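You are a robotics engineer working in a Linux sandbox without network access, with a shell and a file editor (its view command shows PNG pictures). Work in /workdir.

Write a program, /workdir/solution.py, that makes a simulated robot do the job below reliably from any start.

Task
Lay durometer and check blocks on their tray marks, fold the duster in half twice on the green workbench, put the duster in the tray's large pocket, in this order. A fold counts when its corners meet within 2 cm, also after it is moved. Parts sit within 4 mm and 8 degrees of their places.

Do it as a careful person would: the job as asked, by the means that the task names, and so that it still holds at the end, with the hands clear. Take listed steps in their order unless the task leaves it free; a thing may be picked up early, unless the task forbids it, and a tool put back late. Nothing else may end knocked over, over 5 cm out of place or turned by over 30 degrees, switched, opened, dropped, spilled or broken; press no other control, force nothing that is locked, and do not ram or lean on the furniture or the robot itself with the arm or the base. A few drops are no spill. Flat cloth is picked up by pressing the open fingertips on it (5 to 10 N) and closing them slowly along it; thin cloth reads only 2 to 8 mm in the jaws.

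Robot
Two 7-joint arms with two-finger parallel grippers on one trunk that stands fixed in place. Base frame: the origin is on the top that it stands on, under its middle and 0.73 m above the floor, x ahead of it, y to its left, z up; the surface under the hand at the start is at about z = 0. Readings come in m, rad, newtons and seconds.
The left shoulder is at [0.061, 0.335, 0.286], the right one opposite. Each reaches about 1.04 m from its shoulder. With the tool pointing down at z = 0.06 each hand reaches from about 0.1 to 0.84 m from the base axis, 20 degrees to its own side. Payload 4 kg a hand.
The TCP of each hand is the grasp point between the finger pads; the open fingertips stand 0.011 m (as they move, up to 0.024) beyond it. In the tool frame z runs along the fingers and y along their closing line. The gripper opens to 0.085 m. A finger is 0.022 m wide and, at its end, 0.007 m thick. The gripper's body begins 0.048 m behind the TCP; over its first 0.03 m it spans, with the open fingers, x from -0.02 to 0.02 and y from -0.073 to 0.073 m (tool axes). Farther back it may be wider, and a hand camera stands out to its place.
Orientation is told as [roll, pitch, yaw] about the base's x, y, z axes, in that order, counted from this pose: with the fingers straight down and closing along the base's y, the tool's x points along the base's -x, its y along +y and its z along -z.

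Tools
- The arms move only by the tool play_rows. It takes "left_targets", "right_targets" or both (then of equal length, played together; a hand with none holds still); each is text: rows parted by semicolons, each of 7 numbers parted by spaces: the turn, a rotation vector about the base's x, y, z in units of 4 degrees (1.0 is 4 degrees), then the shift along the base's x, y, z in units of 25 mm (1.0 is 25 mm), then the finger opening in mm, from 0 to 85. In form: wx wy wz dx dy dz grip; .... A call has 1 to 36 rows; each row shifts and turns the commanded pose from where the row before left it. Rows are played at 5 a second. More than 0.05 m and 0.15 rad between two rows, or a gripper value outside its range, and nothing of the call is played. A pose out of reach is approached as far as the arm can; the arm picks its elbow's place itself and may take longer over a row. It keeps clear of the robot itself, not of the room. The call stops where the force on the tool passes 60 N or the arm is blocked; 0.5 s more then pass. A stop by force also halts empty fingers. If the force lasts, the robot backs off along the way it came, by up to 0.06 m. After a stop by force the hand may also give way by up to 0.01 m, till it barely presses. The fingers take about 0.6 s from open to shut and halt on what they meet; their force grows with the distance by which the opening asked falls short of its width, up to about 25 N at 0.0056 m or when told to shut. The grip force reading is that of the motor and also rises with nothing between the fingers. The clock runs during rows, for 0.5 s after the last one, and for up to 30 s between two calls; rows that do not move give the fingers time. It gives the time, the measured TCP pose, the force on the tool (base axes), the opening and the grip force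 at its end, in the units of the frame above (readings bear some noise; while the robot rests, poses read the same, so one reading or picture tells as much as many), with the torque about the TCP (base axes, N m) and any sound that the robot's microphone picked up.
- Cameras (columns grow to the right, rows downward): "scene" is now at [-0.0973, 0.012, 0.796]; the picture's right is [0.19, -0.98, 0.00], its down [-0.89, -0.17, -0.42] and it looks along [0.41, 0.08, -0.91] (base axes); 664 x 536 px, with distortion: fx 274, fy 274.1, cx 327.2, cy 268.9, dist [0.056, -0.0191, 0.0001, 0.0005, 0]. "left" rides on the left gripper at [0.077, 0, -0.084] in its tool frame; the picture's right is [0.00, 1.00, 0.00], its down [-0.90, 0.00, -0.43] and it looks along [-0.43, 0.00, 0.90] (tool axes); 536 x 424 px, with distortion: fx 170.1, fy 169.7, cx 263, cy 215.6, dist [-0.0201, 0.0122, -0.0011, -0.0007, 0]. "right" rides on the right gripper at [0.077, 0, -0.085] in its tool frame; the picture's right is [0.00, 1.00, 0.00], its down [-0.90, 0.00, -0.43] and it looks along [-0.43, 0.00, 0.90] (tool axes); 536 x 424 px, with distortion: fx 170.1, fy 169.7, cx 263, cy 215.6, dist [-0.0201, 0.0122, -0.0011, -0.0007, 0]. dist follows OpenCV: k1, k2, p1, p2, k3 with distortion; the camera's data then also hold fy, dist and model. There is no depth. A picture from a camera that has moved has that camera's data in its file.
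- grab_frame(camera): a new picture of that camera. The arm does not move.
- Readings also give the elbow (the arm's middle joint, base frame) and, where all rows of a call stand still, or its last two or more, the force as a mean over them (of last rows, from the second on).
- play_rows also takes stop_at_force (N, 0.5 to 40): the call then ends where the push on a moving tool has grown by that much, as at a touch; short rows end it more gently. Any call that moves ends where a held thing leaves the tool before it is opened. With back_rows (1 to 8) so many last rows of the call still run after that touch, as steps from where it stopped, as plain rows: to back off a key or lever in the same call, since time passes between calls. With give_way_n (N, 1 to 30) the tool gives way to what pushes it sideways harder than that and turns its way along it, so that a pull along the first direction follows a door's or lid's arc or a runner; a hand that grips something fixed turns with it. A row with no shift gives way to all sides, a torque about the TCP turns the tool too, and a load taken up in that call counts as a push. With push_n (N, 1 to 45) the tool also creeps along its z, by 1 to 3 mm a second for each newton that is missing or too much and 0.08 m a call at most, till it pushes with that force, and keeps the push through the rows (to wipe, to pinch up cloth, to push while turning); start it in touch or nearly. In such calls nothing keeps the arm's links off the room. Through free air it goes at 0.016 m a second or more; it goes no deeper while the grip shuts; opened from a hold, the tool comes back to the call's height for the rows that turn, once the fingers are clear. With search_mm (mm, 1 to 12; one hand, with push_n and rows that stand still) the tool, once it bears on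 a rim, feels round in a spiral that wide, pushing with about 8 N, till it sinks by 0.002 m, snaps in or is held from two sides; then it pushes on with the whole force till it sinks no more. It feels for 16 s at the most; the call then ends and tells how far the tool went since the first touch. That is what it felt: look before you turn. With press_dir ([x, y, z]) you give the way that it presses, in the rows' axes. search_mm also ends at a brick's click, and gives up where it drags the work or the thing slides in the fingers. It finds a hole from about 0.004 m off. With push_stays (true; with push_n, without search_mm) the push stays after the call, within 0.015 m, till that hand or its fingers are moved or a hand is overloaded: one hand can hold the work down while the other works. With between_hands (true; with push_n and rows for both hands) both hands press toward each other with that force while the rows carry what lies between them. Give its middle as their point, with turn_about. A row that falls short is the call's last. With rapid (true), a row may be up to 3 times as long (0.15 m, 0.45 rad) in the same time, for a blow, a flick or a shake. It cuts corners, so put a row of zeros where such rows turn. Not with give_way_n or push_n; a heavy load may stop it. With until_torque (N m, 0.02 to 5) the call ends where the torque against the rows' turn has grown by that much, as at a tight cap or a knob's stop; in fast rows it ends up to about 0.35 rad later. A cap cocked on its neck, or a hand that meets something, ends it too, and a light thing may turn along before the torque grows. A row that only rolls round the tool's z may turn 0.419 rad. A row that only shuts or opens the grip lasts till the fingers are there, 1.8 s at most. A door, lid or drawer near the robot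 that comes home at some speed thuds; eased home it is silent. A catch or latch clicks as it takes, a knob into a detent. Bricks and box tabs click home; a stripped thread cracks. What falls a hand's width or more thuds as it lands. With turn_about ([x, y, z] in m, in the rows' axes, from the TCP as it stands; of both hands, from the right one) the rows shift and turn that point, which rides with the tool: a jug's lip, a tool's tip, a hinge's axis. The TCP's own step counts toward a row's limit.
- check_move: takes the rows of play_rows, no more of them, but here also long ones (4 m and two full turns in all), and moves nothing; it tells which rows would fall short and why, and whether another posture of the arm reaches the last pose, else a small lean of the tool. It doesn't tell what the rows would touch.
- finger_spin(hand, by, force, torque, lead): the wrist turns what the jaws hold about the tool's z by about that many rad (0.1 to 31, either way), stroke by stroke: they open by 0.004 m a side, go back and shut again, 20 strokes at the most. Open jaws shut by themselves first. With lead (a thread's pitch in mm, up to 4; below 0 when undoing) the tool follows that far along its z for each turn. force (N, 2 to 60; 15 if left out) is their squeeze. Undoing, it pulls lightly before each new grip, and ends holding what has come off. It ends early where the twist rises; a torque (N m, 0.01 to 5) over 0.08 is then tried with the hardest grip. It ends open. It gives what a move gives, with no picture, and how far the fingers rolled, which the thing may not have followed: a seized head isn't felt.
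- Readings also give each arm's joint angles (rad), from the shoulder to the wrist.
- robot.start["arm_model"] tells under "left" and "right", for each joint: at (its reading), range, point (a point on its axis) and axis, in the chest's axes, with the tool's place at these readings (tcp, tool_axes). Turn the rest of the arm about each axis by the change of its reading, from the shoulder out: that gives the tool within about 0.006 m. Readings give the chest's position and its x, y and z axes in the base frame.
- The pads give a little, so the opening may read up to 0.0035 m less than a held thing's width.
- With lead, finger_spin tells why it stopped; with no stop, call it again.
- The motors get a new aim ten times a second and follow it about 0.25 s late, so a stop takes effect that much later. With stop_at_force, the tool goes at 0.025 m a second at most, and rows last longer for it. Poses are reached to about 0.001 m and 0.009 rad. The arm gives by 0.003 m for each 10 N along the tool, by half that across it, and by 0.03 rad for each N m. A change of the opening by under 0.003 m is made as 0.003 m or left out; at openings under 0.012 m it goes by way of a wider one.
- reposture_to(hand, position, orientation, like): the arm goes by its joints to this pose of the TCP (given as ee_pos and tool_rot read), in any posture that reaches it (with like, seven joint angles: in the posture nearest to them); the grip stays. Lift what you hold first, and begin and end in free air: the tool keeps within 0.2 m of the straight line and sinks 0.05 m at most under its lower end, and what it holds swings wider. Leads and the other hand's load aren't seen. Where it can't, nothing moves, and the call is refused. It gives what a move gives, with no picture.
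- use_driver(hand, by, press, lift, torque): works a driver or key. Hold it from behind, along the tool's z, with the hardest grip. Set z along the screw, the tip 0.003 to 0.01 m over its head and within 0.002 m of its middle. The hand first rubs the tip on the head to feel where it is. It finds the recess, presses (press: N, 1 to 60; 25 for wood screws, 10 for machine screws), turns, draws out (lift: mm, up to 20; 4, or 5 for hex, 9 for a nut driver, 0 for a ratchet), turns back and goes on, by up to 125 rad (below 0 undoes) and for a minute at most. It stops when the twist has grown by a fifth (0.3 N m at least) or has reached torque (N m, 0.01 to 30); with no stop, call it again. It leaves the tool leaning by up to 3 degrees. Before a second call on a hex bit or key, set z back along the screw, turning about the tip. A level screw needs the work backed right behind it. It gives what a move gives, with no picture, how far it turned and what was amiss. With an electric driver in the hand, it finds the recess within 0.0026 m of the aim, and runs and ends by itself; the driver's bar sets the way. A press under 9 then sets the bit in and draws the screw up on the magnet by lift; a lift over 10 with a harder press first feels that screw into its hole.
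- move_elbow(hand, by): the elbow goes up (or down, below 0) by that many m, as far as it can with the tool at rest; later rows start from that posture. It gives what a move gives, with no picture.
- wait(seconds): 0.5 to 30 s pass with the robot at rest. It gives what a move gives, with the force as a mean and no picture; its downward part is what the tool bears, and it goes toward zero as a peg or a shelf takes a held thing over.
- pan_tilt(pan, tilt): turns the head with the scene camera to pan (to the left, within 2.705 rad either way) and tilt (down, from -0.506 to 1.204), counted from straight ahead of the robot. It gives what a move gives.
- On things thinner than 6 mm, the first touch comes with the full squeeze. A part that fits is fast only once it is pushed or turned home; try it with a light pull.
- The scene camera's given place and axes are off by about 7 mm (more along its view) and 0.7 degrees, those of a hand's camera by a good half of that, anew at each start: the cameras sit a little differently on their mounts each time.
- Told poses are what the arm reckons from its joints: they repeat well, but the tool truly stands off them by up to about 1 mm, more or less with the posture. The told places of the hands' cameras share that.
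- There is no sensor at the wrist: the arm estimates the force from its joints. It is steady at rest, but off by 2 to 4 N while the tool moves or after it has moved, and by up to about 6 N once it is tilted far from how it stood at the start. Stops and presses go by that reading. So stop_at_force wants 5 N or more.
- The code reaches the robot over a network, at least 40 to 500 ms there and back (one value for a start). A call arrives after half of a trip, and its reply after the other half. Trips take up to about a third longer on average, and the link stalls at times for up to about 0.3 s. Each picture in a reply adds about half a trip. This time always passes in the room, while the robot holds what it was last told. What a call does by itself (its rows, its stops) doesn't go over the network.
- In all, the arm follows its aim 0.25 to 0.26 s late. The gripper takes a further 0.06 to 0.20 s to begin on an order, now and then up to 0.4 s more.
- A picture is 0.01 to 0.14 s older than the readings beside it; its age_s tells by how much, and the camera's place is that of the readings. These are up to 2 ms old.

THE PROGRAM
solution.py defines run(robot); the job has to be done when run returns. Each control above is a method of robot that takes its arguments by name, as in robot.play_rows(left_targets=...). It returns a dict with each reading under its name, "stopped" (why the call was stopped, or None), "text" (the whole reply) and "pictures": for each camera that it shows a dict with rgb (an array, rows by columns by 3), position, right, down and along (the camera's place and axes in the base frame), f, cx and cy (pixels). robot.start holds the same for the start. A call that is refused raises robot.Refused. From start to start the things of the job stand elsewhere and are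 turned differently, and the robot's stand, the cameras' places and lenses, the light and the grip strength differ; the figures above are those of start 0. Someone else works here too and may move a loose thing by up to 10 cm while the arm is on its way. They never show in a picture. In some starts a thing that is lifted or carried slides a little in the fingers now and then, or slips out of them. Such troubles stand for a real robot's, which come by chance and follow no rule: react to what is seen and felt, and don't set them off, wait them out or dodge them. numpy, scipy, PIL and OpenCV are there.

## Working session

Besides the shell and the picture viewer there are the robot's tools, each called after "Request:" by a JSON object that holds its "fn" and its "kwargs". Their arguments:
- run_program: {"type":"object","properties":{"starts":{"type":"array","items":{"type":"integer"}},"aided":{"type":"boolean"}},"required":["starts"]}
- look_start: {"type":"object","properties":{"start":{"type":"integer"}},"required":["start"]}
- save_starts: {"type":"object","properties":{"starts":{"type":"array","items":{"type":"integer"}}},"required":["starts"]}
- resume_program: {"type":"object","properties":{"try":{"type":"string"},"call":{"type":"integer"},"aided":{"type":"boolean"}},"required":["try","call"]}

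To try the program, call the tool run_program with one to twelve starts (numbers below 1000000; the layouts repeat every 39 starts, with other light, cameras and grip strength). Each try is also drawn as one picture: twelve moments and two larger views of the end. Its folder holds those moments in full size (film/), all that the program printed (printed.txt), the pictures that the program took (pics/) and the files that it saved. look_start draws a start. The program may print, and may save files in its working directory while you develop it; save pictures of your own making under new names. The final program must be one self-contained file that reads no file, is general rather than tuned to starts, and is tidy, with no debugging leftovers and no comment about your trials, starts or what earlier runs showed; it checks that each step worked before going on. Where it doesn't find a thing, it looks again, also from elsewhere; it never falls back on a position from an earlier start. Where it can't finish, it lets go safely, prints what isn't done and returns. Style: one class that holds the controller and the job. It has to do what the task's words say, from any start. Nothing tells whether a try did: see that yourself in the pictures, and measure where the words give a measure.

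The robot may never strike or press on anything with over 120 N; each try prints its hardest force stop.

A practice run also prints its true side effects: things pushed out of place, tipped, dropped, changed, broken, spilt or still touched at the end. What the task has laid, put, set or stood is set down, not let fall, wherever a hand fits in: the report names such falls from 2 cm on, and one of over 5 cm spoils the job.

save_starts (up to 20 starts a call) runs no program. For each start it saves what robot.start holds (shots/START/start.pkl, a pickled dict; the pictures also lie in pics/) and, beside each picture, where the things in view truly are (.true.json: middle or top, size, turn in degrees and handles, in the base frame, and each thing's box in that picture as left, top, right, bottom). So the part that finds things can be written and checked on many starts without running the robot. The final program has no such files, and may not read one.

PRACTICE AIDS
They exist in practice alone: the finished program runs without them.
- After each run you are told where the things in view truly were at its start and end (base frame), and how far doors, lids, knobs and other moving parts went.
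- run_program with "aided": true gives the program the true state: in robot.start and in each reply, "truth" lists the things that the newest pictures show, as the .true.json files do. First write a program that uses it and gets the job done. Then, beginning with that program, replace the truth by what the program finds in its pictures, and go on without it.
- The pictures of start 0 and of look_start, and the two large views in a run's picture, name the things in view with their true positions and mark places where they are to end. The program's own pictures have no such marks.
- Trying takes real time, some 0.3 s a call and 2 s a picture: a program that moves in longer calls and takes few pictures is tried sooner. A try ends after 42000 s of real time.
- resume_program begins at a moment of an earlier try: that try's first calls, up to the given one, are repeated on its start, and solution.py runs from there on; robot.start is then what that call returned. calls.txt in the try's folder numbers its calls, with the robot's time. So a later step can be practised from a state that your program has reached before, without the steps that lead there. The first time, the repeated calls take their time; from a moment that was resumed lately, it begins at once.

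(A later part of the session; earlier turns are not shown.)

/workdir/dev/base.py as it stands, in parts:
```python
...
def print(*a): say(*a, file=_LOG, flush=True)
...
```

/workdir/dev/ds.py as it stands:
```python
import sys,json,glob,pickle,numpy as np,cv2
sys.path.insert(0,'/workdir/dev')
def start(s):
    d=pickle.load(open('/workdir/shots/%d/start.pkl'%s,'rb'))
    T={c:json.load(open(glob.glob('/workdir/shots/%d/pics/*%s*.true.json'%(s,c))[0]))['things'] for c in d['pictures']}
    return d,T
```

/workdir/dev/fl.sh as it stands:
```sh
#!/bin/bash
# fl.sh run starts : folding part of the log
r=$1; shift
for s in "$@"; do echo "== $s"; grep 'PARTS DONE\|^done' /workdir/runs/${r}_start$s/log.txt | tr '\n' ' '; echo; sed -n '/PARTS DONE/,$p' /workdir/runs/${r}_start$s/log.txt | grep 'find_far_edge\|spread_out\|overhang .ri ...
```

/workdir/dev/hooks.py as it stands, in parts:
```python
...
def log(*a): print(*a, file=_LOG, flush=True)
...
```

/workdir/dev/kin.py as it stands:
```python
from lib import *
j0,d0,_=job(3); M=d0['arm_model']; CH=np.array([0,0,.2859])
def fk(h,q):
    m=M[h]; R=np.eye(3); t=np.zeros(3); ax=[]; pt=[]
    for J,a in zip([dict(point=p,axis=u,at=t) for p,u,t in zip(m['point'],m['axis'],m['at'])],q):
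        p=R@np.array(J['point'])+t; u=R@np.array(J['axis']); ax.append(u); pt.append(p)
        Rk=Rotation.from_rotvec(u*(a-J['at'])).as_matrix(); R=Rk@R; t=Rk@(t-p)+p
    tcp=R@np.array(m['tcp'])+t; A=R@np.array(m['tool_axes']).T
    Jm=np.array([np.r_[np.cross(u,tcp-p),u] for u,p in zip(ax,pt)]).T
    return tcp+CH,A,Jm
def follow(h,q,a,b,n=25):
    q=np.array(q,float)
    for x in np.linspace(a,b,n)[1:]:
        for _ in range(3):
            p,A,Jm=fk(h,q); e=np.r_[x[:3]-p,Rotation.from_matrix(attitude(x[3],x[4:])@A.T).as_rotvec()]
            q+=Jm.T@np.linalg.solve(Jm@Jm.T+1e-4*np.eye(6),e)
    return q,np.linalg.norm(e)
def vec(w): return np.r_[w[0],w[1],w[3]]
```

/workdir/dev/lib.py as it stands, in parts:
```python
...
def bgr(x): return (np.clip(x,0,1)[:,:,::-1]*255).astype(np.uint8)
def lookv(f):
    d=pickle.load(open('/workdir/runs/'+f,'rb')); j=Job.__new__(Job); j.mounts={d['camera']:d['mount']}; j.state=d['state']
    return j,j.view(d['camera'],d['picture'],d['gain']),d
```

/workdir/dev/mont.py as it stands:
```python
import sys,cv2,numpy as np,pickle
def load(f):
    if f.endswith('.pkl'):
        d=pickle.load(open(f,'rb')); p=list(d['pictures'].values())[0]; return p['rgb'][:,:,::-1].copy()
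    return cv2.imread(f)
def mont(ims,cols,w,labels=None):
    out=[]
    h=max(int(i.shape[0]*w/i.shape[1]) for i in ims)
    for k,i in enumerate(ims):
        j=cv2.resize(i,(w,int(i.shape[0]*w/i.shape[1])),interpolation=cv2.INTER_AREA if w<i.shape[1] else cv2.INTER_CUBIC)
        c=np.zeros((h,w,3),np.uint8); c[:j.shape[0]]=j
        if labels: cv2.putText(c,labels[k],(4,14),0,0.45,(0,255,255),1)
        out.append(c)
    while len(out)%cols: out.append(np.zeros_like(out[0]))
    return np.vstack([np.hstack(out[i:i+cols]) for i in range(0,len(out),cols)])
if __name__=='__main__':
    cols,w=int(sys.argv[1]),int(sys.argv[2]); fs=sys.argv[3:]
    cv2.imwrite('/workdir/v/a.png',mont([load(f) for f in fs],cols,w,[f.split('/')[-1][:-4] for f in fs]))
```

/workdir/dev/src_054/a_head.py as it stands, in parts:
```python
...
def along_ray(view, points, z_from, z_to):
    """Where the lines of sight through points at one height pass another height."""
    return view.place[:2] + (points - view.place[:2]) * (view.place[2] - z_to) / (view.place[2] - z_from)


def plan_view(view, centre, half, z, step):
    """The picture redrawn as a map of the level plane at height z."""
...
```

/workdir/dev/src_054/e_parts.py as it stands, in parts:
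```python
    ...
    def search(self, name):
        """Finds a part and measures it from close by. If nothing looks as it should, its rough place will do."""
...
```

```bash
cd /workdir; dev/fl.sh 054 33 141 20 154| cut -c1-260
```

```text
== 33
PARTS DONE 218.3 662.8936340808868 done 660.0 4535.980997800827 
222 find_far_edge [] 0.5210 [0.52]
331 spread_out [] -> {l:[0.459, 0.149] r:[0.447, -0.164]} 
340 overhang -> -0.1950 view56 (535 -191 -18) (550 108 -20) (364 17 1) (266 -133 8) top 0.027
346 clamp [0.3300] -> [-0.0415 0.2560] l(538 108 13) w1.7 r(539 -191 16) w1.7
357 lower_corners [[-0.0415 0.2560] -0.0400 1] -> {l:[0.473, 0.141] r:[0.485, -0.176]} view58 (417 -185 97) (417 111 102) (474 140 3) (487 -178 3) top 0.102
367 checked S((404 -8) (165 336) a0 b(8 2 2 6) E0.51) crease 5.3 view60 (492 -164 2) (463 130 35) (487 150 4) (485 -173 3) top 0.035  max 44
525 spread_out [] -> {l:[0.466, 0.103] r:[0.439, -0.215]} 
534 overhang -> -0.1990 view78 (530 127 -26) (289 108 3) (332 -162 1) (546 -189 -6) top 0.027
542 clamp [0.3300] -> [-0.0350 0.2770] l(538 125 11) w7.2 r(539 -196 13) w1.7
552 lower_corners [[-0.0350 0.2770] -0.0400 1] -> {l:[0.496, 0.111] r:[0.483, -0.208]} view80 (408 126 91) (496 111 1) (484 -210 3) (418 -187 97) top 0.097
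562 checked S((413 -43) (166 333) a-2 b(8 2 1 5) E0.51) crease 2.4 view82 (489 115 2) (498 113 2) (486 -211 4) (484 -202 4) top 0.02  max 9
577 overhang -> -0.1095 view84 (216 41 1) (218 49 1) (538 51 -17) (536 49 -6) top 0.017
583 clamp [0.1650] -> [-0.0280 0.1120] l(539 49 16) w2.0 r(538 -105 16) w2.0
588 lower_corners [[-0.0280 0.1120] -0.3040 -1] -> {l:[0.221, 0.05] r:[0.211, -0.11]} view86 (217 42 1) (220 49 1) (280 37 112) (288 39 102) top 0.117
612 checked S((289 -38) (169 173) a-4 b(2 10 1 2) E0.27) crease 2.0 view89 (212 41 1) (217 45 1) (216 45 5) (219 36 5) top 0.028  max 10
627 overhang -> -0.1105 view91 (531 54 -2) (533 49 -9) (537 51 6) (528 48 5) top 0.028
634 clamp [0.1650] -> [-0.0290 0.1120] l(538 48 16) w3.2 r(538 -106 16) w4.1
657 checked S((263 337) (163 166) a5 b(4 4 10 6) E0.25) crease 2.3 view93 (330 426 9) (341 421 9) (335 426 20) (324 423 16) top 0.038  max 18
== 141
PARTS DONE 207.9 644.4713206291199     log('PARTS DONE', j.state['t'], time.time() - _T0); limit(j, LIMIT); _away(j) done 861.3 6611.553294181824 
212 find_far_edge [] 0.5205 [0.52]
296 spread_out [] -> {l:[0.462, 0.142] r:[0.472, -0.182]} 
304 overhang -> -0.1954 view51 (543 131 -14) (304 64 1) (220 -182 19) (544 -196 -13) top 0.019
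311 clamp [0.3300] -> [-0.0329 0.2740] l(538 126 16) w1.4 r(538 -192 13) w1.4
321 lower_corners [[-0.0329 0.2740] -0.0400 1] -> {l:[0.486, 0.126] r:[0.479, -0.193]} view53 (420 125 102) (488 127 2) (481 -193 1) (418 -190 101) top 0.102
331 checked S((403 -35) (165 336) a-2 b(5 1 0 3) E0.51) crease 2.3 view55 (491 128 1) (490 131 1) (481 -193 1) (484 -199 2) top 0.011  max 6
346 overhang -> -0.1159 view57 (214 47 1) (211 45 1) (531 46 -10) (541 49 -3) top 0.01
352 clamp [0.1650] -> [-0.0349 0.1110] l(538 42 15) w2.2 r(538 -112 16) w2.2
357 lower_corners [[-0.0349 0.1110] -0.3040 -1] -> {l:[0.213, 0.044] r:[0.206, -0.116]} view59 (215 47 1) (212 46 1) (287 34 107) (287 37 111) top 0.112
382 checked S((282 -35) (151 173) a-4 b(1 5 1 1) E0.24) crease 9.9 view62 (213 48 1) (212 47 1) (224 56 13) (219 59 6) top 0.03  max 19
745 spread_out [] -> {l:[0.457, 0.114] r:[0.466, -0.206]} 
754 overhang -> -0.2002 view102 (225 128 14) (536 122 -21) (537 -198 -19) (268 -144 13) top 0.016
761 clamp [0.3300] -> [-0.0352 0.2790] l(538 126 12) w1.4 r(538 -196 16) w1.4
771 lower_corners [[-0.0352 0.2790] -0.0400 1] view104 (489 122 1) (416 106 90) (420 -192 100) (467 -187 10) top 0.1
781 lower_corners [[-0.0352 0.2790] -0.0400 1] view106 (481 126 1) (417 106 90) (420 -192 100) (466 -184 10) top 0.1
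791 lower_corners [[-0.0352 0.2790] -0.0400 1] view108 (482 126 1) (416 106 91) (420 -191 100) (466 -184 10) top 0.1
791 fold_sheet [] SETBACK its lower corners do not lie flat 
    tips = self.spread_out()
  File "solution.py", line 1421, in spread_out
== 20
PARTS DONE 296.3 899.2079763412476 done 520.0 2762.6539721488953 
300 find_far_edge [] 0.5695 [0.57]
384 spread_out [] -> {l:[0.486, 0.149] r:[0.504, -0.186]} 
393 overhang -> -0.1900 view67 (265 -179 4) (363 69 1) (590 139 -12) (592 -193 -2) top 0.029
400 clamp [0.3300] -> [-0.0255 0.2780] l(587 135 17) w1.7 r(587 -186 13) w1.7
411 lower_corners [[-0.0255 0.2780] -0.0400 1] -> {l:[0.529, 0.129] r:[0.532, -0.184]} view69 (532 -185 1) (530 131 1) (466 133 99) (463 -187 100) top 0.1
421 checked S((454 -25) (166 333) a-0 b(6 4 3 2) E0.51) crease 2.1 view71 (533 -186 1) (534 138 1) (535 134 1) (536 -188 4) top 0.01  max 4
436 overhang -> -0.1135 view73 (584 48 -11) (263 49 1) (267 51 4) (591 53 -2) top 0.01
443 clamp [0.1650] -> [-0.0320 0.1120] l(587 44 16) w2.0 r(587 -110 16) w2.0
448 lower_corners [[-0.0320 0.1120] -0.3040 -1] -> {l:[0.266, 0.049] r:[0.26, -0.111]} view75 (333 35 110) (263 50 2) (267 52 3) (336 40 111) top 0.112
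473 checked S((335 -32) (153 173) a-4 b(4 3 1 2) E0.24) crease 1.9 view78 (271 55 15) (260 49 1) (264 50 1) (272 57 8) top 0.029  max 18
487 overhang -> -0.1015 view80 (593 42 7) (584 51 -4) (585 49 -3) (594 41 3) top 0.029
494 clamp [0.1650] -> [-0.0260 0.1000] l(587 45 17) w3.3 r(587 -96 18) w3.3
517 checked S((315 389) (165 156) a-2 b(8 18 5 3) E0.23) crease 2.5 view82 (400 461 14) (391 466 9) (388 465 10) (397 455 9) top 0.038  max 13
== 154
PARTS DONE 240.7 739.6524705886841 done 475.7 2759.492885351181 
244 find_far_edge [] 0.5695 [0.57]
352 spread_out [] -> {l:[0.526, 0.065] r:[0.517, -0.258]} 
362 overhang -> -0.2582 view56 (269 -252 8) (592 -247 -13) (595 75 -10) (314 19 7) top 0.018
368 clamp [0.3300] -> [-0.0927 0.2800] l(587 68 16) w1.7 r(587 -255 13) w1.7
378 lower_corners [[-0.0927 0.2800] -0.0400 1] -> {l:[0.523, 0.07] r:[0.527, -0.251]} view58 (528 -252 4) (469 -242 96) (471 66 102) (525 72 3) top 0.102
388 checked S((446 -91) (165 335) a0 b(3 2 1 7) E0.51) crease 1.9 view60 (528 -253 1) (532 -245 1) (530 73 5) (525 72 3) top 0.01  max 8
403 overhang -> -0.1687 view62 (586 -5 -11) (582 -1 -2) (263 -4 5) (264 -9 3) top 0.01
409 clamp [0.1650] -> [-0.0867 0.1130] l(587 -9 16) w2.0 r(587 -165 16) w2.3
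414 lower_corners [[-0.0867 0.1130] -0.3040 -1] -> {l:[0.262, -0.006] r:[0.259, -0.167]} view64 (334 -18 111) (345 -11 105) (264 -4 5) (265 -9 3) top 0.112
431 checked S((337 -88) (169 168) a-2 b(0 2 6 0) E0.26) crease 1.9 view67 (262 -4 12) (264 -1 5) (264 -3 4) (264 -7 3) top 0.014  max 9
446 overhang -> -0.1719 view69 (591 -8 -1) (594 -10 -4) (591 -10 -4) (588 -12 -5) top 0.014
452 clamp [0.1650] -> [-0.0904 0.1120] l(586 -13 17) w3.3 r(587 -168 13) w6.3
473 checked S((315 248) (162 164) a0 b(7 5 1 2) E0.24) crease 1.7 view71 (397 327 13) (397 327 12) (394 327 11) (394 325 10) top 0.023  max 4
```

```bash
cd /workdir/dev; cat lv.py; cat lib.py; python3 lv.py 3 536 054_start127/look_065.pkl 054_start127/look_066.pkl 054_start127/look_067.pkl 054_start127/look_068.pkl 054_start127/look_069.pkl 054_start127/look_070.pkl
```

```text
from lib import *
cols,w=int(sys.argv[1]),int(sys.argv[2]); ims=[];lab=[]
for f in sys.argv[3:]:
    j,v,d=lookv(f); im=d['picture']['rgb'][:,:,::-1].copy()
    for du in [t for t in d.get('truth',[]) if t['name']=='duster']:
        for k,q in enumerate(project(v,np.array(du['own_corners']))): cv2.circle(im,tuple(np.round(q).astype(int)),3,(255,0,0),1)
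    ims.append(im[:380,90:610] if im.shape[1]>600 else im[:350]); lab.append(f.replace('start','').replace('look_','')[:-4])
cv2.imwrite('/workdir/v/a.png',mont(ims,cols,w,lab))
import sys,glob,json,os,pickle
import numpy as np,cv2
np.set_printoptions(precision=4,suppress=True,linewidth=200)
src=''.join(open(f).read() for f in sorted(glob.glob('/workdir/src/[a-y]_*.py')))
exec(compile(src,'sol','exec'),globals())
sys.path.insert(0,'/workdir/dev')
from ds import start
from mont import mont
class Fake:
    def __init__(s,d): s.start=d
def job(s):
    d,T=start(s); return Job(Fake(d)),d,T
def loadpic(f):
    p=json.load(open(f[:-4]+'.json')); p['rgb']=cv2.imread(f)[:,:,::-1]; return p
def bgr(x): return (np.clip(x,0,1)[:,:,::-1]*255).astype(np.uint8)
def lookv(f):
    d=pickle.load(open('/workdir/runs/'+f,'rb')); j=Job.__new__(Job); j.mounts={d['camera']:d['mount']}; j.state=d['state']
    return j,j.view(d['camera'],d['picture'],d['gain']),d
```

View /workdir/v/a.png

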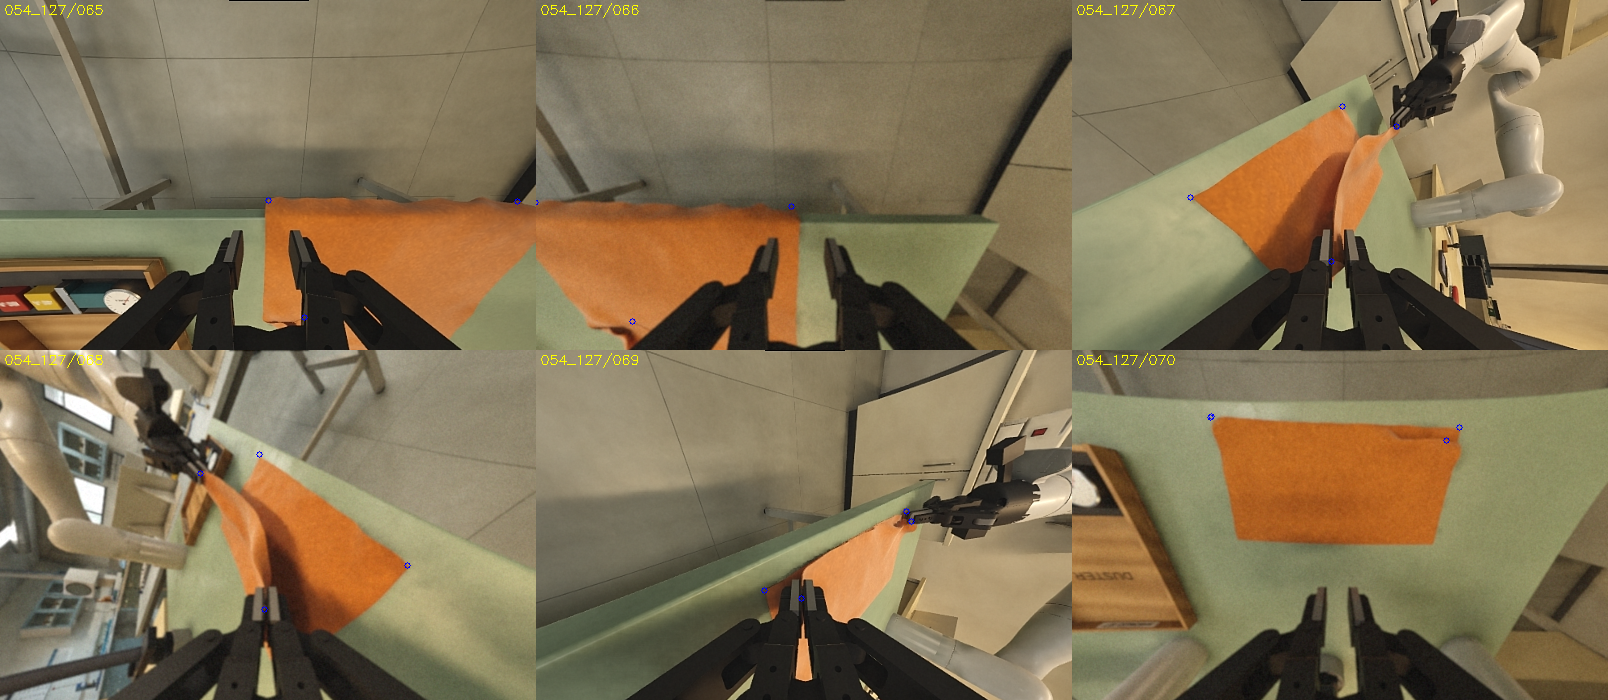

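```bash
cd /workdir/dev; cat > t75.py <<'E'
from lib import *
ims=[];lab=[]
for a in sys.argv[3:]:
    r,s,n=a.split(':')[:3]
    j,v,d=lookv('%s_start%s/look_%03d.pkl'%(r,s,int(n)))
    C=np.array([t for t in d['truth'] if t['name']=='duster'][0]['own_corners'])
    ks=[int(c) for c in a.split(':')[3]] if a.count(':')>2 else [0]
    for k in ks:
        p=plan_view(v,C[k][:2],float(sys.argv[2]),0.002,float(sys.argv[2])/200)
        im=bgr(p.rgb[::-1,::-1]*1.1).copy()
        for c in C:
            q=along_ray(v,c[:2],c[2],0.002); uv=(C[k][:2]-q)/p.step+200
            cv2.circle(im,(int(uv[1]),int(uv[0])),3,(255,0,0),1)
        ims.append(im); lab.append(a)
cv2.imwrite('/workdir/v/a.png',mont(ims,int(sys.argv[1]),400,lab))
E
python3 t75.py 4 0.09 054:127:70:02 054:120:71:02 054:127:77:0 054:120:78:0 054:141:62:0 054:20:78:0
```

```text
(no output)
```

View /workdir/v/a.png

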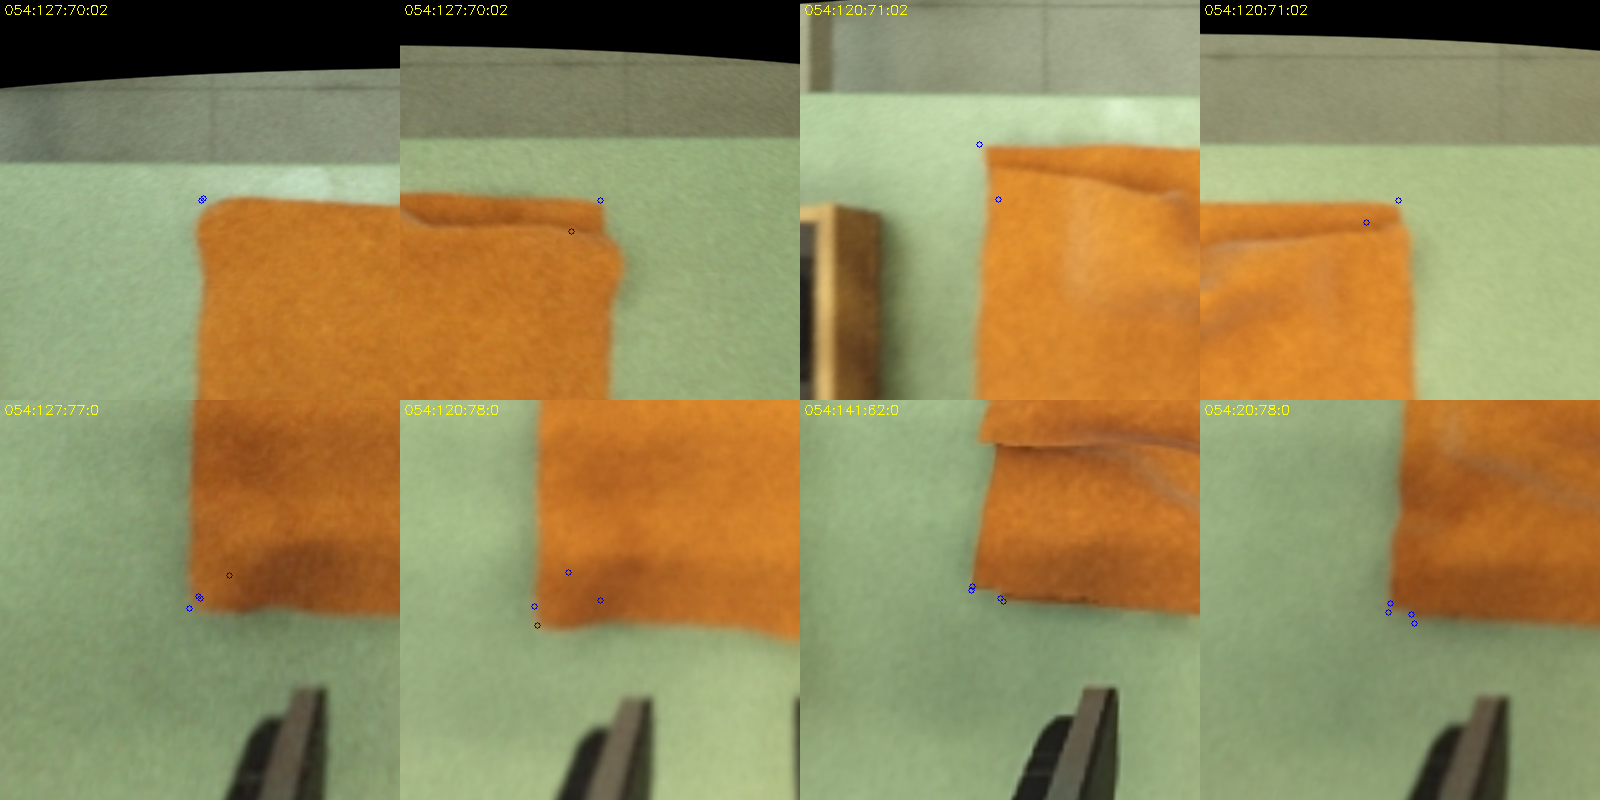

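```bash
cd /workdir/runs; cat > ../dev/t76.py <<'E'
import re,glob,numpy as np
def pts(l): return np.array([[int(x) for x in m] for m in re.findall(r'\((-?\d+) (-?\d+) (-?\d+)\)',l)[:4]])
for f in sorted(glob.glob('/workdir/runs/05[234]_start*/log.txt')):
    L=open(f).read().split('\n'); E=None
    for i,l in enumerate(L):
        if ' find_far_edge' in l: E=1000*float(re.search(r'\[(0\.\d+)\]',l).group(1))
        if ' sheet [' in l and 'view' in l: S=l
        if 'spread_out [] -> {' in l:
            t=np.array([float(x) for x in re.findall(r'-?\d\.\d+',l)]).reshape(2,2)*1000
            C=pts(S[S.index('view'):]); out=f.split('/')[-2][:12].replace('start','')+' '+re.search(r'view\d+',S).group(0)
            idx=[np.linalg.norm(C[:,:2]-p,axis=1).argmin() for p in t]
            out+=' tiperr '+' '.join('(%d %d z%d)'%(*(p-C[k,:2]),C[k,2]) for p,k in zip(t,idx))+' w%d'%np.linalg.norm(C[idx[0],:2]-C[idx[1],:2])+' from %d,%d'%tuple(t[:,0]-E)
            for m in L[i+1:]:
                if 'overhang [right' in m and 'view' in m and 'OV' not in out:
                    D=pts(m[m.index('view'):]); out+=' OV '+' '.join('(%d %d L%d)'%(D[k,0]-E,D[k,2],np.hypot(D[k,0]-E,D[k,2])) for k in idx)
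                if ' clamp [' in m: out+=' w '+','.join(re.findall(r' w(\d+\.\d)',m))
                if 'checked S' in m: out+=' '+m[m.rfind('max'):]; break
                if 'SETBACK' in m: out+=' '+m[m.index('SETBACK')+8:][:30]; break
            print(out)
E
python3 ../dev/t76.py
```

```text
052_114 view69 tiperr (-1 -2 z1) (5 -9 z27) w308 from -67,-73 OV (5 -29 L29) (32 7 L32) w 1.5,1.5 w 2.4,4.5 its near end does not lie flat
052_40 view107 tiperr (0 -2 z1) (1 1 z1) w326 from -82,-93 OV (19 -20 L27) (4 -23 L23) w  its corners were not caught 
052_40 view127 tiperr (1 0 z7) (1 0 z5) w327 from -82,-89 OV (25 -16 L29) (7 -27 L27) w 2.1,1.6 its lower corners do not lie f
052_40 view147 tiperr (2 1 z10) (3 -6 z11) w320 from -80,-137 OV (24 -14 L27) (11 -25 L27) w 1.6,1.6
052_58 view55 tiperr (-2 -2 z1) (-2 4 z2) w319 from -82,-74 OV (29 -3 L29) (8 -29 L30) w 1.6,2.0 its lower corners do not lie f
052_58 view75 tiperr (-5 -2 z1) (-1 5 z1) w329 from -57,-41 OV (10 -31 L32) (10 -28 L29) w  its corners were not caught 
052_58 view86 tiperr (-6 1 z-49) (6 -4 z-68) w324 from -3,6 OV (-1 -81 L81) (-4 -94 L94) w 1.2,1.2 it is not in sight 
052_58 view96 tiperr (-4 -1 z1) (-2 6 z1) w330 from -62,-37 OV (6 -32 L32) (15 -24 L28) w 1.6,1.6
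052_81 view52 tiperr (1 -4 z1) (3 0 z5) w332 from -92,-88 OV (17 -20 L26) (17 -17 L24) w 1.5,1.5 w 2.0,2.0 w 3.2,6.5
052_86 view61 tiperr (-4 -4 z1) (4 -5 z17) w319 from -43,-52 OV (11 -30 L31) (27 -6 L27) w 1.1,1.6 w 2.4,2.7 its near end does not lie flat
052_86 view87 tiperr (-5 -5 z1) (1 -6 z12) w311 from -41,-57 it is not in sight 
052_86 view92 tiperr (-2 1 z-31) (-13 -7 z-25) w311 from -2,-1 OV (-6 -60 L60) (2 -59 L59) w 1.9,1.6
053_114 view81 tiperr (0 1 z7) (-1 1 z1) w325 from -39,-80 OV (27 -6 L27) (18 -20 L26) w 1.5,1.5 max 4
053_43 view49 tiperr (1 -2 z1) (2 -2 z8) w329 from -125,-40 OV (11 -21 L23) (19 -16 L24) w 1.6,1.9 max 2
053_58 view58 tiperr (-3 1 z4) (2 5 z1) w333 from -41,-71 OV (23 -20 L30) (8 -29 L30) w 1.6,1.6 max 8
053_86 view60 tiperr (-2 -6 z1) (-2 -2 z1) w325 from -67,-79 OV (18 -20 L26) (13 -22 L25) w 1.6,1.6 its lower corners do not lie f
053_86 view75 tiperr (-2 -5 z1) (-1 -2 z1) w333 from -46,-61 OV (22 -17 L27) (19 -14 L23) w 1.9,1.6 max 6
054_120 view57 tiperr (-3 -3 z2) (-3 -1 z3) w323 from -109,-108 OV (5 -29 L29) (6 -27 L27) w  its corners were not caught 
054_120 view65 tiperr (-5 -2 z1) (-3 0 z2) w323 from -24,-23 OV (1 -27 L27) (8 -25 L26) w 1.6,1.9 max 24
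054_127 view64 tiperr (-5 -5 z1) (-2 -4 z9) w316 from -130,-71 OV (12 -27 L29) (9 -27 L28) w 8.7,1.6 max 19
054_141 view49 tiperr (-2 -6 z1) (-2 -1 z1) w329 from -58,-48 OV (23 -14 L26) (24 -13 L27) w 1.4,1.4 max 6
054_141 view100 tiperr (0 -2 z8) (-2 -2 z1) w320 from -63,-54 OV (16 -21 L26) (17 -19 L25) w 1.4,1.4 its lower corners do not lie f
054_154 view54 tiperr (-2 -1 z5) (-3 -1 z3) w323 from -44,-53 OV (25 -10 L26) (22 -13 L25) w 1.7,1.7 max 8
054_20 view65 tiperr (0 -1 z1) (7 -5 z20) w331 from -84,-66 OV (20 -12 L23) (22 -2 L22) w 1.7,1.7 max 4
054_33 view54 tiperr (-2 6 z8) (-1 2 z1) w309 from -61,-73 OV (30 -20 L36) (15 -18 L23) w 1.7,1.7 max 44
054_33 view76 tiperr (-2 -1 z1) (-1 -2 z7) w318 from -54,-81 OV (10 -26 L27) (26 -6 L26) w 7.2,1.7 max 9
```

```bash
cd /workdir/dev; cat k2.py; cat mk2.sh; grep -h "checked S" ../runs/05[0-4]_*/log.txt | awk '{print $1,$3,$4,$5,$6,$NF}' | tr '\n' ';'; echo; grep -n "" ../runs/054_start120/calls.txt | awk -F'[ :]+' '{print}' | grep -n "" | sed -n '1,3p'; grep -E "^ *[0-9]+" ../runs/054_start120/calls.txt | cut -c1-110 | sed -n '196,212p'
```

```text
from kin import *
j=j0
Q={.51:dict(left=[-0.24, 1.23, -0.38, 1.45, -0.75, 1.02, 0.87],right=[-0.36, 1.3, -0.61, 1.45, -0.52, 0.92, 0.71]),.61:dict(left=[0.19, 1.4, -0.1, 0.89, -1.06, 1.19, 0.64],right=[-0.5, 1.52, -0.8, 0.83, -0.11, 1.41, 0.49])}
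def S(h,tip,slant,roll,splay):
    tilt, yaw = -slant * normal(towards(-SENSE[h] * (PI / 2 + splay))), PI - SENSE[h] * (splay + roll)
    return np.r_[tip-attitude(yaw,tilt)[:,2]*.024,yaw,tilt]
if __name__=='__main__':
 print(fk('left',Q[.51]['left'])[0])
 for e,y in ((.51,-.03),(.51,-.15),(.61,-.03),(.61,-.15),(.56,-.2)):
  j.far_edge=e
  for back in (.28,.18):
   for slant,roll,splay in ((.6,2.6,.1),(.6,2.6,.5),(.8,2.4,.1),(.8,2.4,.5)):
    out=[]
    for h in HANDS:
        yy=y+SENSE[h]*.0625; q=Q[.51 if e<.55 else .61][h]; p,A,_=fk(h,q)
        a=S(h,np.array([e+.02,yy,0]),1.05,0,.1); s0=a.copy(); s0[:3]=p; q,_=follow(h,q,s0,a)
        b=S(h,np.array([e-back+.15,yy,.16]),1.0,1.4,splay); q,_=follow(h,q,a,b)
        c=S(h,np.array([e-back,yy,.01]),slant,roll,splay); q,er=follow(h,q,b,c)
        out.append('%s q4 %.2f q7 %.2f st %.3f'%(h[0],q[3],q[6],j.strain(h,c[:3],c[4:])))
    print(e,y,back,(slant,roll,splay),*out)
#!/bin/bash
# mk2.sh exp "extra line" [RUN_start/ck_name]
cd /workdir; (cat src/[a-y]_*.py dev/hooks.py dev/trace.py dev/ck.py dev/$1.py; echo "$2"; [ -n "$3" ] && (echo "CK = '''"; cat runs/$3.txt; echo "'''.strip()")) > solution.py; python3 -m py_compile solution.py; rm -rf __pycache__
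[ -n "$3" ] && grep -o "'call': [0-9]*" runs/$3.txt; true
692 S((452 -235) (166 334) 4;738 S((334 -234) (155 171) 9;356 S((400 -84) (166 336) 2;399 S((287 -77) (170 169) 12;445 S((268 247) (163 163) 16;438 S((456 -28) (165 333) 8;490 S((342 -35) (169 171) 7;533 S((314 338) (165 164) 7;483 S((403 -25) (165 334) 6;531 S((287 -32) (166 169) 12;572 S((270 393) (162 163) 10;532 S((509 -190) (163 331) 24;586 S((389 -183) (168 168) 28;632 S((367 151) (159 165) 37;431 S((411 -35) (164 334) 19;481 S((287 -25) (168 170) 26;523 S((269 396) (162 163) 30;331 S((403 -35) (165 336) 6;382 S((282 -35) (151 173) 19;388 S((446 -91) (165 335) 8;431 S((337 -88) (169 168) 9;473 S((315 248) (162 164) 4;421 S((454 -25) (166 333) 4;473 S((335 -32) (153 173) 18;517 S((315 389) (165 156) 13;367 S((404 -8) (165 336) 44;562 S((413 -43) (166 333) 9;612 S((289 -38) (169 173) 10;657 S((263 337) (163 166) 18;
1:1:1 4.1 s play_rows
2:2:2 4.5 s grab_frame
3:3:3 7.7 s play_rows
196 415.6 s play_rows
197 421.4 s play_rows
198 423.9 s play_rows
199 430.3 s play_rows
200 430.6 s grab_frame
201 435.0 s play_rows
202 436.8 s play_rows
203 440.0 s play_rows
204 442.2 s play_rows
205 442.5 s grab_frame
206 443.1 s grab_frame
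207 449.3 s play_rows
208 452.4 s play_rows
209 455.3 s play_rows
210 455.6 s grab_frame
211 456.2 s grab_frame
212 462.5 s play_rows
```

```bash
cd /workdir/dev; cut -c1-110 ../runs/054_start141/calls.txt | awk 'NR>180 && NR<215'
```

```text
181 324.1 s play_rows
182 324.3 s grab_frame
183 327.4 s play_rows
184 331.1 s play_rows
185 331.2 s grab_frame
186 335.2 s play_rows
187 336.9 s play_rows
188 342.2 s play_rows
189 345.6 s play_rows
190 345.8 s grab_frame
191 346.1 s grab_frame
192 352.1 s play_rows
193 357.1 s play_rows
194 357.3 s grab_frame
195 357.6 s grab_frame
196 360.0 s play_rows
197 360.2 s grab_frame
198 363.4 s play_rows
199 370.2 s play_rows
200 376.5 s reposture_to
201 376.6 s grab_frame
202 381.5 s play_rows
203 381.7 s grab_frame
204 384.1 s play_rows
205 388.6 s play_rows
206 390.1 s reposture_to
207 390.3 s grab_frame
208 390.6 s grab_frame
209 395.2 s play_rows
210 395.4 s grab_frame
211 397.7 s play_rows
212 399.6 s play_rows
213 403.9 s play_rows
214 408.2 s play_rows
```

```bash
cd /workdir/dev; cat ck.py; grep -h "calibrate\|find_tray_by" ../runs/054_start120/log.txt ../runs/054_start141/log.txt | cut -c1-200; sed -n '/PARTS DONE/,$p' ../runs/054_start141/log.txt | awk '$1>=331 && $1<=745 || /lead/' | grep -v "gather\|tauten\|examine" | cut -c1-220 | head -70
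```

```text
# ---- checkpoints
class Counted:
    def __init__(s, robot, n): s._r, s.n, s.last, s.start, s.Refused = robot, n, n, robot.start, robot.Refused
    def __getattr__(s, name):
        f = getattr(s._r, name)
        def g(**k):
            s.n += 1
            if name == 'play_rows': s.last = s.n
            return f(**k)
        return g
def checkpoint(j, name, **extra):
    d = {k: getattr(j, k) for k in ('bench', 'far_edge', 'mounts', 'gains', 'calibrated', 'grip', 'aim', 'heap')}
    d.update(tray=tuple(j.tray), call=j.robot.last, extra=extra, n=_N[0])
    with np.printoptions(precision=8, threshold=10000): open('ck_%s.txt' % name, 'w').write(repr(d))
    log('CHECKPOINT', name, 'call', j.robot.last, 'wall %.0f' % (time.time() - _T0))
def restored(robot, text):
    d = eval(text, dict(array=np.array, np=np, float32=np.float32)); j = Job.__new__(Job)
    j.__dict__.update(d); j.tray = Place(*d['tray']); j.robot = Counted(robot, d['call']); j.state = dict(robot.start); j.hold = j.sight = None; j.places = {}; _N[0] = d['n']
    return j
def clear_parts(j):
    T = [t for t in j.robot.start.get('truth', []) if t['name'] in ('check block', 'dial durometer')]
    T = list({tuple(np.round(t['centre'][:2], 2)): t for t in T}.values())
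    T = [t for t in T if t['centre'][1] > j.workplace() - 0.40]
    j.travel(j.parking('left'))
    for k, t in enumerate(T):
        name = 'durometer' if t['name'][0] == 'd' else 'red'; p = np.array(t['centre'][:2]); a = math.radians(t['yaw'])
        yaw = j.yaw_for('right', p, a, PI if name == 'durometer' else PI / 2)
        tilt = j.lean('right', at(p, 0.03)); axes = attitude(yaw, tilt)
        g = at(p, 0.008) - axes[:, 2] * 0.02
        j.travel({'right': way(g + 0.07 * UP, yaw, 60, tilt)})
        j.move({'right': [way(g, tilt=tilt), way(grip=0), way(), way()]})
        out = np.array([0.16 + 0.07 * k, min(j.workplace() - 0.52, -0.62)])
        j.move({'right': [way(g + 0.06 * UP, tilt=tilt), way(at(out, 0.06), j.easy_yaw('right', out) + j.twist('right')), way(at(out, 0.035)), way(grip=60), way(), way(at(out, .11))]}, step=0.049)
def key(j): return int(abs(j.robot.start['left_ee_pos'][0]) * 1e4 + abs(j.robot.start['right_ee_pos'][1]) * 1e4)
def joints(j): return ' '.join('%s%s' % (h[0], np.round(j.state[h + '_joint angles'], 2).tolist()) for h in HANDS)
MOUNTS = {6221: {'left': [-0.0021, 0.0028, 0.0048, 0.0019, 0.0025, 0.0017], 'right': [0.0015, -0.0025, 0.0029, -0.0019, -0.002, -0.0008]}, 7113: {'left': [0.0023, -0.0021, 0.0041, 0.0051, 0.0018, -0.0022], 'right': [0.0003, 0.0012, -0.0035, -0.0014, -0.0069, 0.0031]}, 6975: {'left': [-0.0056, 0.005, 0.0049, 0.007, -0.0032, 0.0061], 'right': [0.0035, -0.0009, -0.0006, -0.0003, -0.0031, 0.0044]}, 8983: {'left': [-0.0003, 0.0002, -0.0035, 0.0022, -0.006, 0.0058], 'right': [0.0032, 0.0001, -0.0026, 0.0018, -0.0034, 0.0013]}, 7383: {'left': [0.0, 0.0022, 0.0034, 0.0032, -0.0026, -0.0006], 'right': [0.0006, 0.0018, -0.0013, -0.0005, 0.0008, 0.0006]}, 5458: {'left': [0.0015, 0.0035, -0.0023, -0.0037, 0.0045, -0.0017], 'right':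 [0.0001, 0.0007, -0.0033, 0.0011, -0.0015, 0.0008]}, 8931: {'left': [-0.0002, 0.0008, 0.0008, -0.0065, 0.001, -0.0007], 'right': [0.0015, 0.0006, 0.0022, 0.0023, -0.0077, 0.0057]}, 9849: {'left': [0.0023, -0.0046, 0.0018, -0.0114, -0.0007, 0.0005], 'right': [0.0011, 0.0007, -0.0042, -0.0006, -0.0016, -0.0]}, 10459: {'left': [-0.0033, -0.0016, 0.0027, 0.0015, 0.0033, 0.0038]}, 7514: {'left': [-0.0014, 0.0022, -0.0046, 0.001, -0.0004, 0.0016], 'right': [0.0007, 0.0001, 0.0075, 0.0007, 0.0042, -0.0008]}, 10234: {'left': [0.0001, -0.0025, -0.006, -0.0064, -0.0056, 0.0064], 'right': [0.0007, 0.0, 0.0012, 0.0022, -0.0005, 0.0018]}, 7441: {'left': [-0.0023, 0.0007, 0.0092, 0.0036, 0.0039, 0.0003], 'right': [-0.0011, 0.002, 0.0037, 0.0036, 0.0007, 0.0013]}}
18 calibrate [left [0.531, 0.221] 0.0110] -> None [ 0.0013 -0.0012 -0.0069  0.0034 -0.0009  0.0001]
100 calibrate [right [0.253, -0.62] 0.0200] -> None [ 0.0028 -0.0004 -0.0108  0.      0.0021 -0.0026]
581 find_tray_by_parts [] -> None P(411.5 147.8 a90.2 z0)[[0.41, 0.145, 0.015]]
16 calibrate [left [0.436, 0.348] 0.0110] -> None [-0.0017 -0.0023  0.0087  0.0003 -0.0012  0.0035]
112 calibrate [right [0.49, -0.03] 0.0200] -> None [ 0.0014 -0.0001 -0.0078 -0.0021 -0.0003  0.0019]
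376 find_tray_by_parts [] -> None P(311.1 292.0 a90.8 z0)[[0.31, 0.295, 0.015]]
   lead l(541 125 52) w1.4 F[-1, -1, -2] r(540 -191 52) w1.4 F[-2, 1, 1] q7 1.2 0.8
   lead l(563 125 358) w1.4 F[0, -1, -2] r(563 -191 358) w1.4 F[-2, 1, 2] q7 1.4 1.1
   lead l(292 125 168) w1.4 F[0, 0, -2] r(293 -190 167) w1.4 F[-1, -1, 2] q7 2.4 1.5
   lead l(413 125 97) w1.4 F[0, 1, 0] r(413 -190 96) w1.4 F[-3, -1, 1] q7 1.6 1.0
331 checked S((403 -35) (165 336) a-2 b(5 1 0 3) E0.51) crease 2.3 view55 (491 128 1) (490 131 1) (481 -193 1) (484 -199 2) open 0.51 top 0.011  gaps 10(-1 3 0) 32(3 -6 1) max 6
346 overhang [left [0.521, 0.046]] -> 0.0461 view56 (214 47 1) (211 45 1) (531 46 -10) (541 49 -3) open 0.51 top 0.01
346 overhang [right [0.521, -0.119]] -> -0.1159 view57 (214 47 1) (211 45 1) (531 46 -10) (541 49 -3) open 0.51 top 0.01
352 clamp [0.1650] -> [-0.0349 0.1110] l(538 42 15) w2.2 F[0, 1, 6] r(538 -112 16) w2.2 F[-2, 0, 9]
   lead l(287 34 108) w2.2 F[0, -5, -2] r(287 -105 108) w2.2 F[-2, 4, 1] q7 2.7 1.5
357 lower_corners [[-0.0349 0.1110] -0.3040 -1] -> {l:[0.213, 0.044] r:[0.206, -0.116]} view59 (215 47 1) (212 46 1) (287 34 107) (287 37 111) open 0.24 top 0.112
360 peek landed view60 (213 48 2) (211 46 2) (230 31 32) (231 34 35) open 0.24 top 0.035  gaps 10(-2 -2 0) 20(17 -17 30) 21(19 -15 30) 30(18 -14 33) 31(20 -12 33) 32(1 3 3) max 40 l(230 31 32) w2.2 F[0, -3, 3] r(225 -103
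363 lay_on [[-0.0349 0.1110] {l:[0.213, 0.044] r:[0.206, -0.116]} -0.0110 0.0110 [0.6500 2.4000 0.5000] 30.0000] -> None 
363 fold_strip [] -> None 
376 part [view61 durometer P(416.9 238.6 a0.0 z11)] -> P(418.9 238.1 a89.9 z11) err [0.9 0.1] yaw -0.1 z 0.023 tilt 0
376 part [view61 blue P(416.9 390.6 a0.0 z11)] -> P(416.6 390.6 a90.2 z11) err [ 0.6 -0.4] yaw 0.2 z 0.021 tilt 0
376 find_tray_by_parts [] -> None P(311.1 292.0 a90.8 z0)[[0.31, 0.295, 0.015]]
382 checked S((282 -35) (151 173) a-4 b(1 5 1 1) E0.24) crease 9.9 view62 (213 48 1) (212 47 1) (224 56 13) (219 59 6) open 0.24 top 0.03  gaps 10(-1 -1 0) 20(11 8 12) 21(12 9 12) 30(6 11 5) 31(7 12 5) 32(-5 3 -7) max 19
390 put_down [] -> None 
390 outline_in_tray [view63] -> None view63 (213 48 1) (212 47 1) (224 56 13) (219 59 6) open 0.24 top 0.03 gaps 10(-1 -1 0) 20(11 8 12) 21(12 9 12) 30(6 11 5) 31(7 12 5) 32(-5 3 -7) max 19
390 whole_outline [] -> E0.24 view64 (213 48 1) (212 47 1) (224 56 13) (219 59 6) open 0.24 top 0.03
395 sheet [[0.297, -0.047]] -> S((283 -37) (150 172) a-4 b(2 5 2 2) E0.24) view65 (213 48 1) (212 47 1) (224 56 13) (219 59 6) open 0.24 top 0.03 gaps 10(-1 -1 0) 20(11 8 12) 21(12 9 12) 30(6 11 5) 31(7 12 5) 32(-5 3 -7)
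413 whole_outline [] -> E0.27 view66 (275 -292 29) (327 -242 31) (267 -390 6) (241 -301 1) open 0.26 top 0.051
413 trail [E0.24 ..] -> C(443 -225 in-118 a0 b0) 
417 sheet [[0.396, -0.313] 0.2200] -> S((356 -320) (208 161) a27 b(1 18 18 20) E0.30) view67 (275 -292 30) (326 -240 29) (243 -384 1) (240 -299 1) open 0.3 top 0.042 gaps 10(51 52 -1) 30(-35 -7 -29) max 72
436 whole_outline [] -> E0.31 view68 (270 -302 1) (309 -380 1) (410 -229 1) (388 -170 3) open 0.28 top 0.068
436 trail [E0.30 ..] -> C(440 -156 in-110 a0 b0) 
442 sheet [[0.406, -0.25] 0.2200] -> S((384 -283) (135 272) a-32 b(52 9 35 13) E0.30) view70 (269 -305 1) (308 -380 1) (410 -229 1) (388 -170 2) open 0.3 top 0.053 gaps 32(-22 59 1) max 62
460 whole_outline [] -> E0.30 view71 (383 -128 14) (406 -149 1) (400 -332 29) (336 -332 12) open 0.31 top 0.05
460 trail [E0.30 ..] -> C(416 -144 in-103 a0 b0) 
466 sheet [[0.393, -0.241] 0.2200] -> S((358 -276) (132 287) a-0 b(9 4 9 2) E0.37) view73 (383 -129 14) (406 -150 1) (448 -415 1) (341 -324 14) open 0.35 top 0.039 gaps 10(23 -21 -13) max 33
471 put_down [] -> None 
471 outline_in_tray [view74] -> None view74 (383 -129 14) (406 -150 1) (448 -415 1) (341 -324 14) open 0.35 top 0.039 gaps 10(23 -21 -13) max 33
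471 whole_outline [] -> E0.35 view75 (383 -129 14) (406 -150 1) (448 -415 1) (341 -324 14) open 0.35 top 0.039
475 sheet [[0.381, -0.302]] -> S((358 -276) (133 284) a-0 b(10 6 8 2) E0.36) view76 (383 -129 14) (406 -150 1) (448 -415 1) (341 -324 14) open 0.35 top 0.039 gaps 10(23 -21 -13) max 33
492 whole_outline [] -> E0.43 view77 (387 -332 1) (335 -288 4) (364 -70 2) (348 -76 3) open 0.42 top 0.044
492 trail [E0.36 ..] -> C(377 -87 in-93 a0 b0) 
529 drape [C(377 -87 in-93 a0 b0)] -> None 
553 sheet [[0.321, -0.04]] -> S((245 -38) (196 344) a1 b(48 0 2 61) E0.54) view82 (153 -206 7) (392 -30 13) (149 124 26) (196 97 13) open 0.52 top 0.031 gaps 32(47 -27 -13) max 55
553 best_side [E0.54] -> None 
570 whole_outline [] -> E0.36 view83 (400 15 1) (285 -109 10) (362 -380 36) (336 -139 23) open 0.35 top 0.049
570 trail [E0.54 ..] -> C(416 0 in-98 a0 b0) 
606 drape [C(416 0 in-98 a0 b0)] -> None 
631 sheet [[0.321, -0.04]] -> S((301 -54) (325 328) a-3 b(14 25 59 2) E0.93) view87 (176 76 24) (458 97 11) (459 -225 1) (197 -149 13) open 0.91 top 0.024 gaps  max 0
631 best_side [E0.93] -> {l:C(457 98 in-136 a94 b6) r:C(458 -227 in136 a90 b9)} 
656 sheet [[0.321, -0.04]] -> S((294 -64) (326 330) a-8 b(5 36 7 18) E0.97) view90 (479 76 1) (187 74 9) (109 -190 7) (423 -229 11) open 0.95 top 0.015 gaps  max 0
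656 best_side [E0.97] -> {l:C(476 72 in-147 a90 b20) r:C(420 -237 in125 a103 b6)} 
685 sheet [[0.321, -0.04]] -> S((303 -48) (328 331) a1 b(13 16 54 7) E0.96) view93 (154 90 33) (454 114 7) (469 -203 1) (194 -151 15) open 0.93 top 0.033 gaps  max 0
685 best_side [E0.96] -> {l:C(454 112 in-135 a90 b17) r:C(466 -205 in137 a93 b5)} 
716 sheet [[0.321, -0.04]] -> S((284 -78) (320 325) a-6 b(2 37 35 22) E0.91) view97 (460 71 1) (169 46 9) (161 -166 8) (406 -240 11) open 0.89 top 0.028 gaps  max 0
716 best_side [E0.91] -> {l:C(458 66 in-147 a90 b19) r:C(404 -248 in124 a104 b7)} 
745 sheet [[0.321, -0.04]] -> S((303 -49) (327 330) a1 b(9 29 53 6) E0.95) view100 (173 72 20) (457 116 8) (468 -204 1) (189 -155 13) open 0.93 top 0.022 gaps  max 0
745 spread_out [] -> {l:[0.457, 0.114] r:[0.466, -0.206]} 
   lead l(541 125 52) w1.4 F[0, 1, -2] r(541 -195 52) w1.4 F[-1, 0, 1] q7 1.3 0.7
   lead l(563 124 357) w1.4 F[1, 0, -1] r(563 -195 357) w1.4 F[-2, 0, 2] q7 1.6 1.1
   lead l(293 124 167) w1.4 F[1, 0, 0] r(293 -195 167) w1.4 F[-1, 2, 2] q7 2.7 1.4
   lead l(414 125 96) w1.4 F[2, 1, -2] r(413 -195 97) w1.4 F[-2, 0, 2] q7 1.8 0.9
   lead l(563 125 357) w1.4 F[-1, 0, -1] r(562 -195 357) w1.4 F[-1, 1, 1] q7 1.6 1.1
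   lead l(294 125 167) w1.4 F[0, -2, 0] r(293 -195 167) w1.4 F[-2, 0, 2] q7 2.7 1.4
   lead l(414 125 97) w1.4 F[-1, 1, 0] r(413 -196 98) w1.4 F[-2, 1, 2] q7 1.8 1.0
   lead l(564 125 358) w1.4 F[1, 1, -1] r(563 -195 358) w1.4 F[-2, 1, 0] q7 1.6 1.1
   lead l(293 125 168) w1.4 F[1, 0, 0] r(292 -195 168) w1.4 F[0, 0, 2] q7 2.7 1.4
   lead l(413 125 98) w1.4 F[0, 1, -1] r(413 -195 97) w1.4 F[-2, 1, 3] q7 1.8 1.0
```

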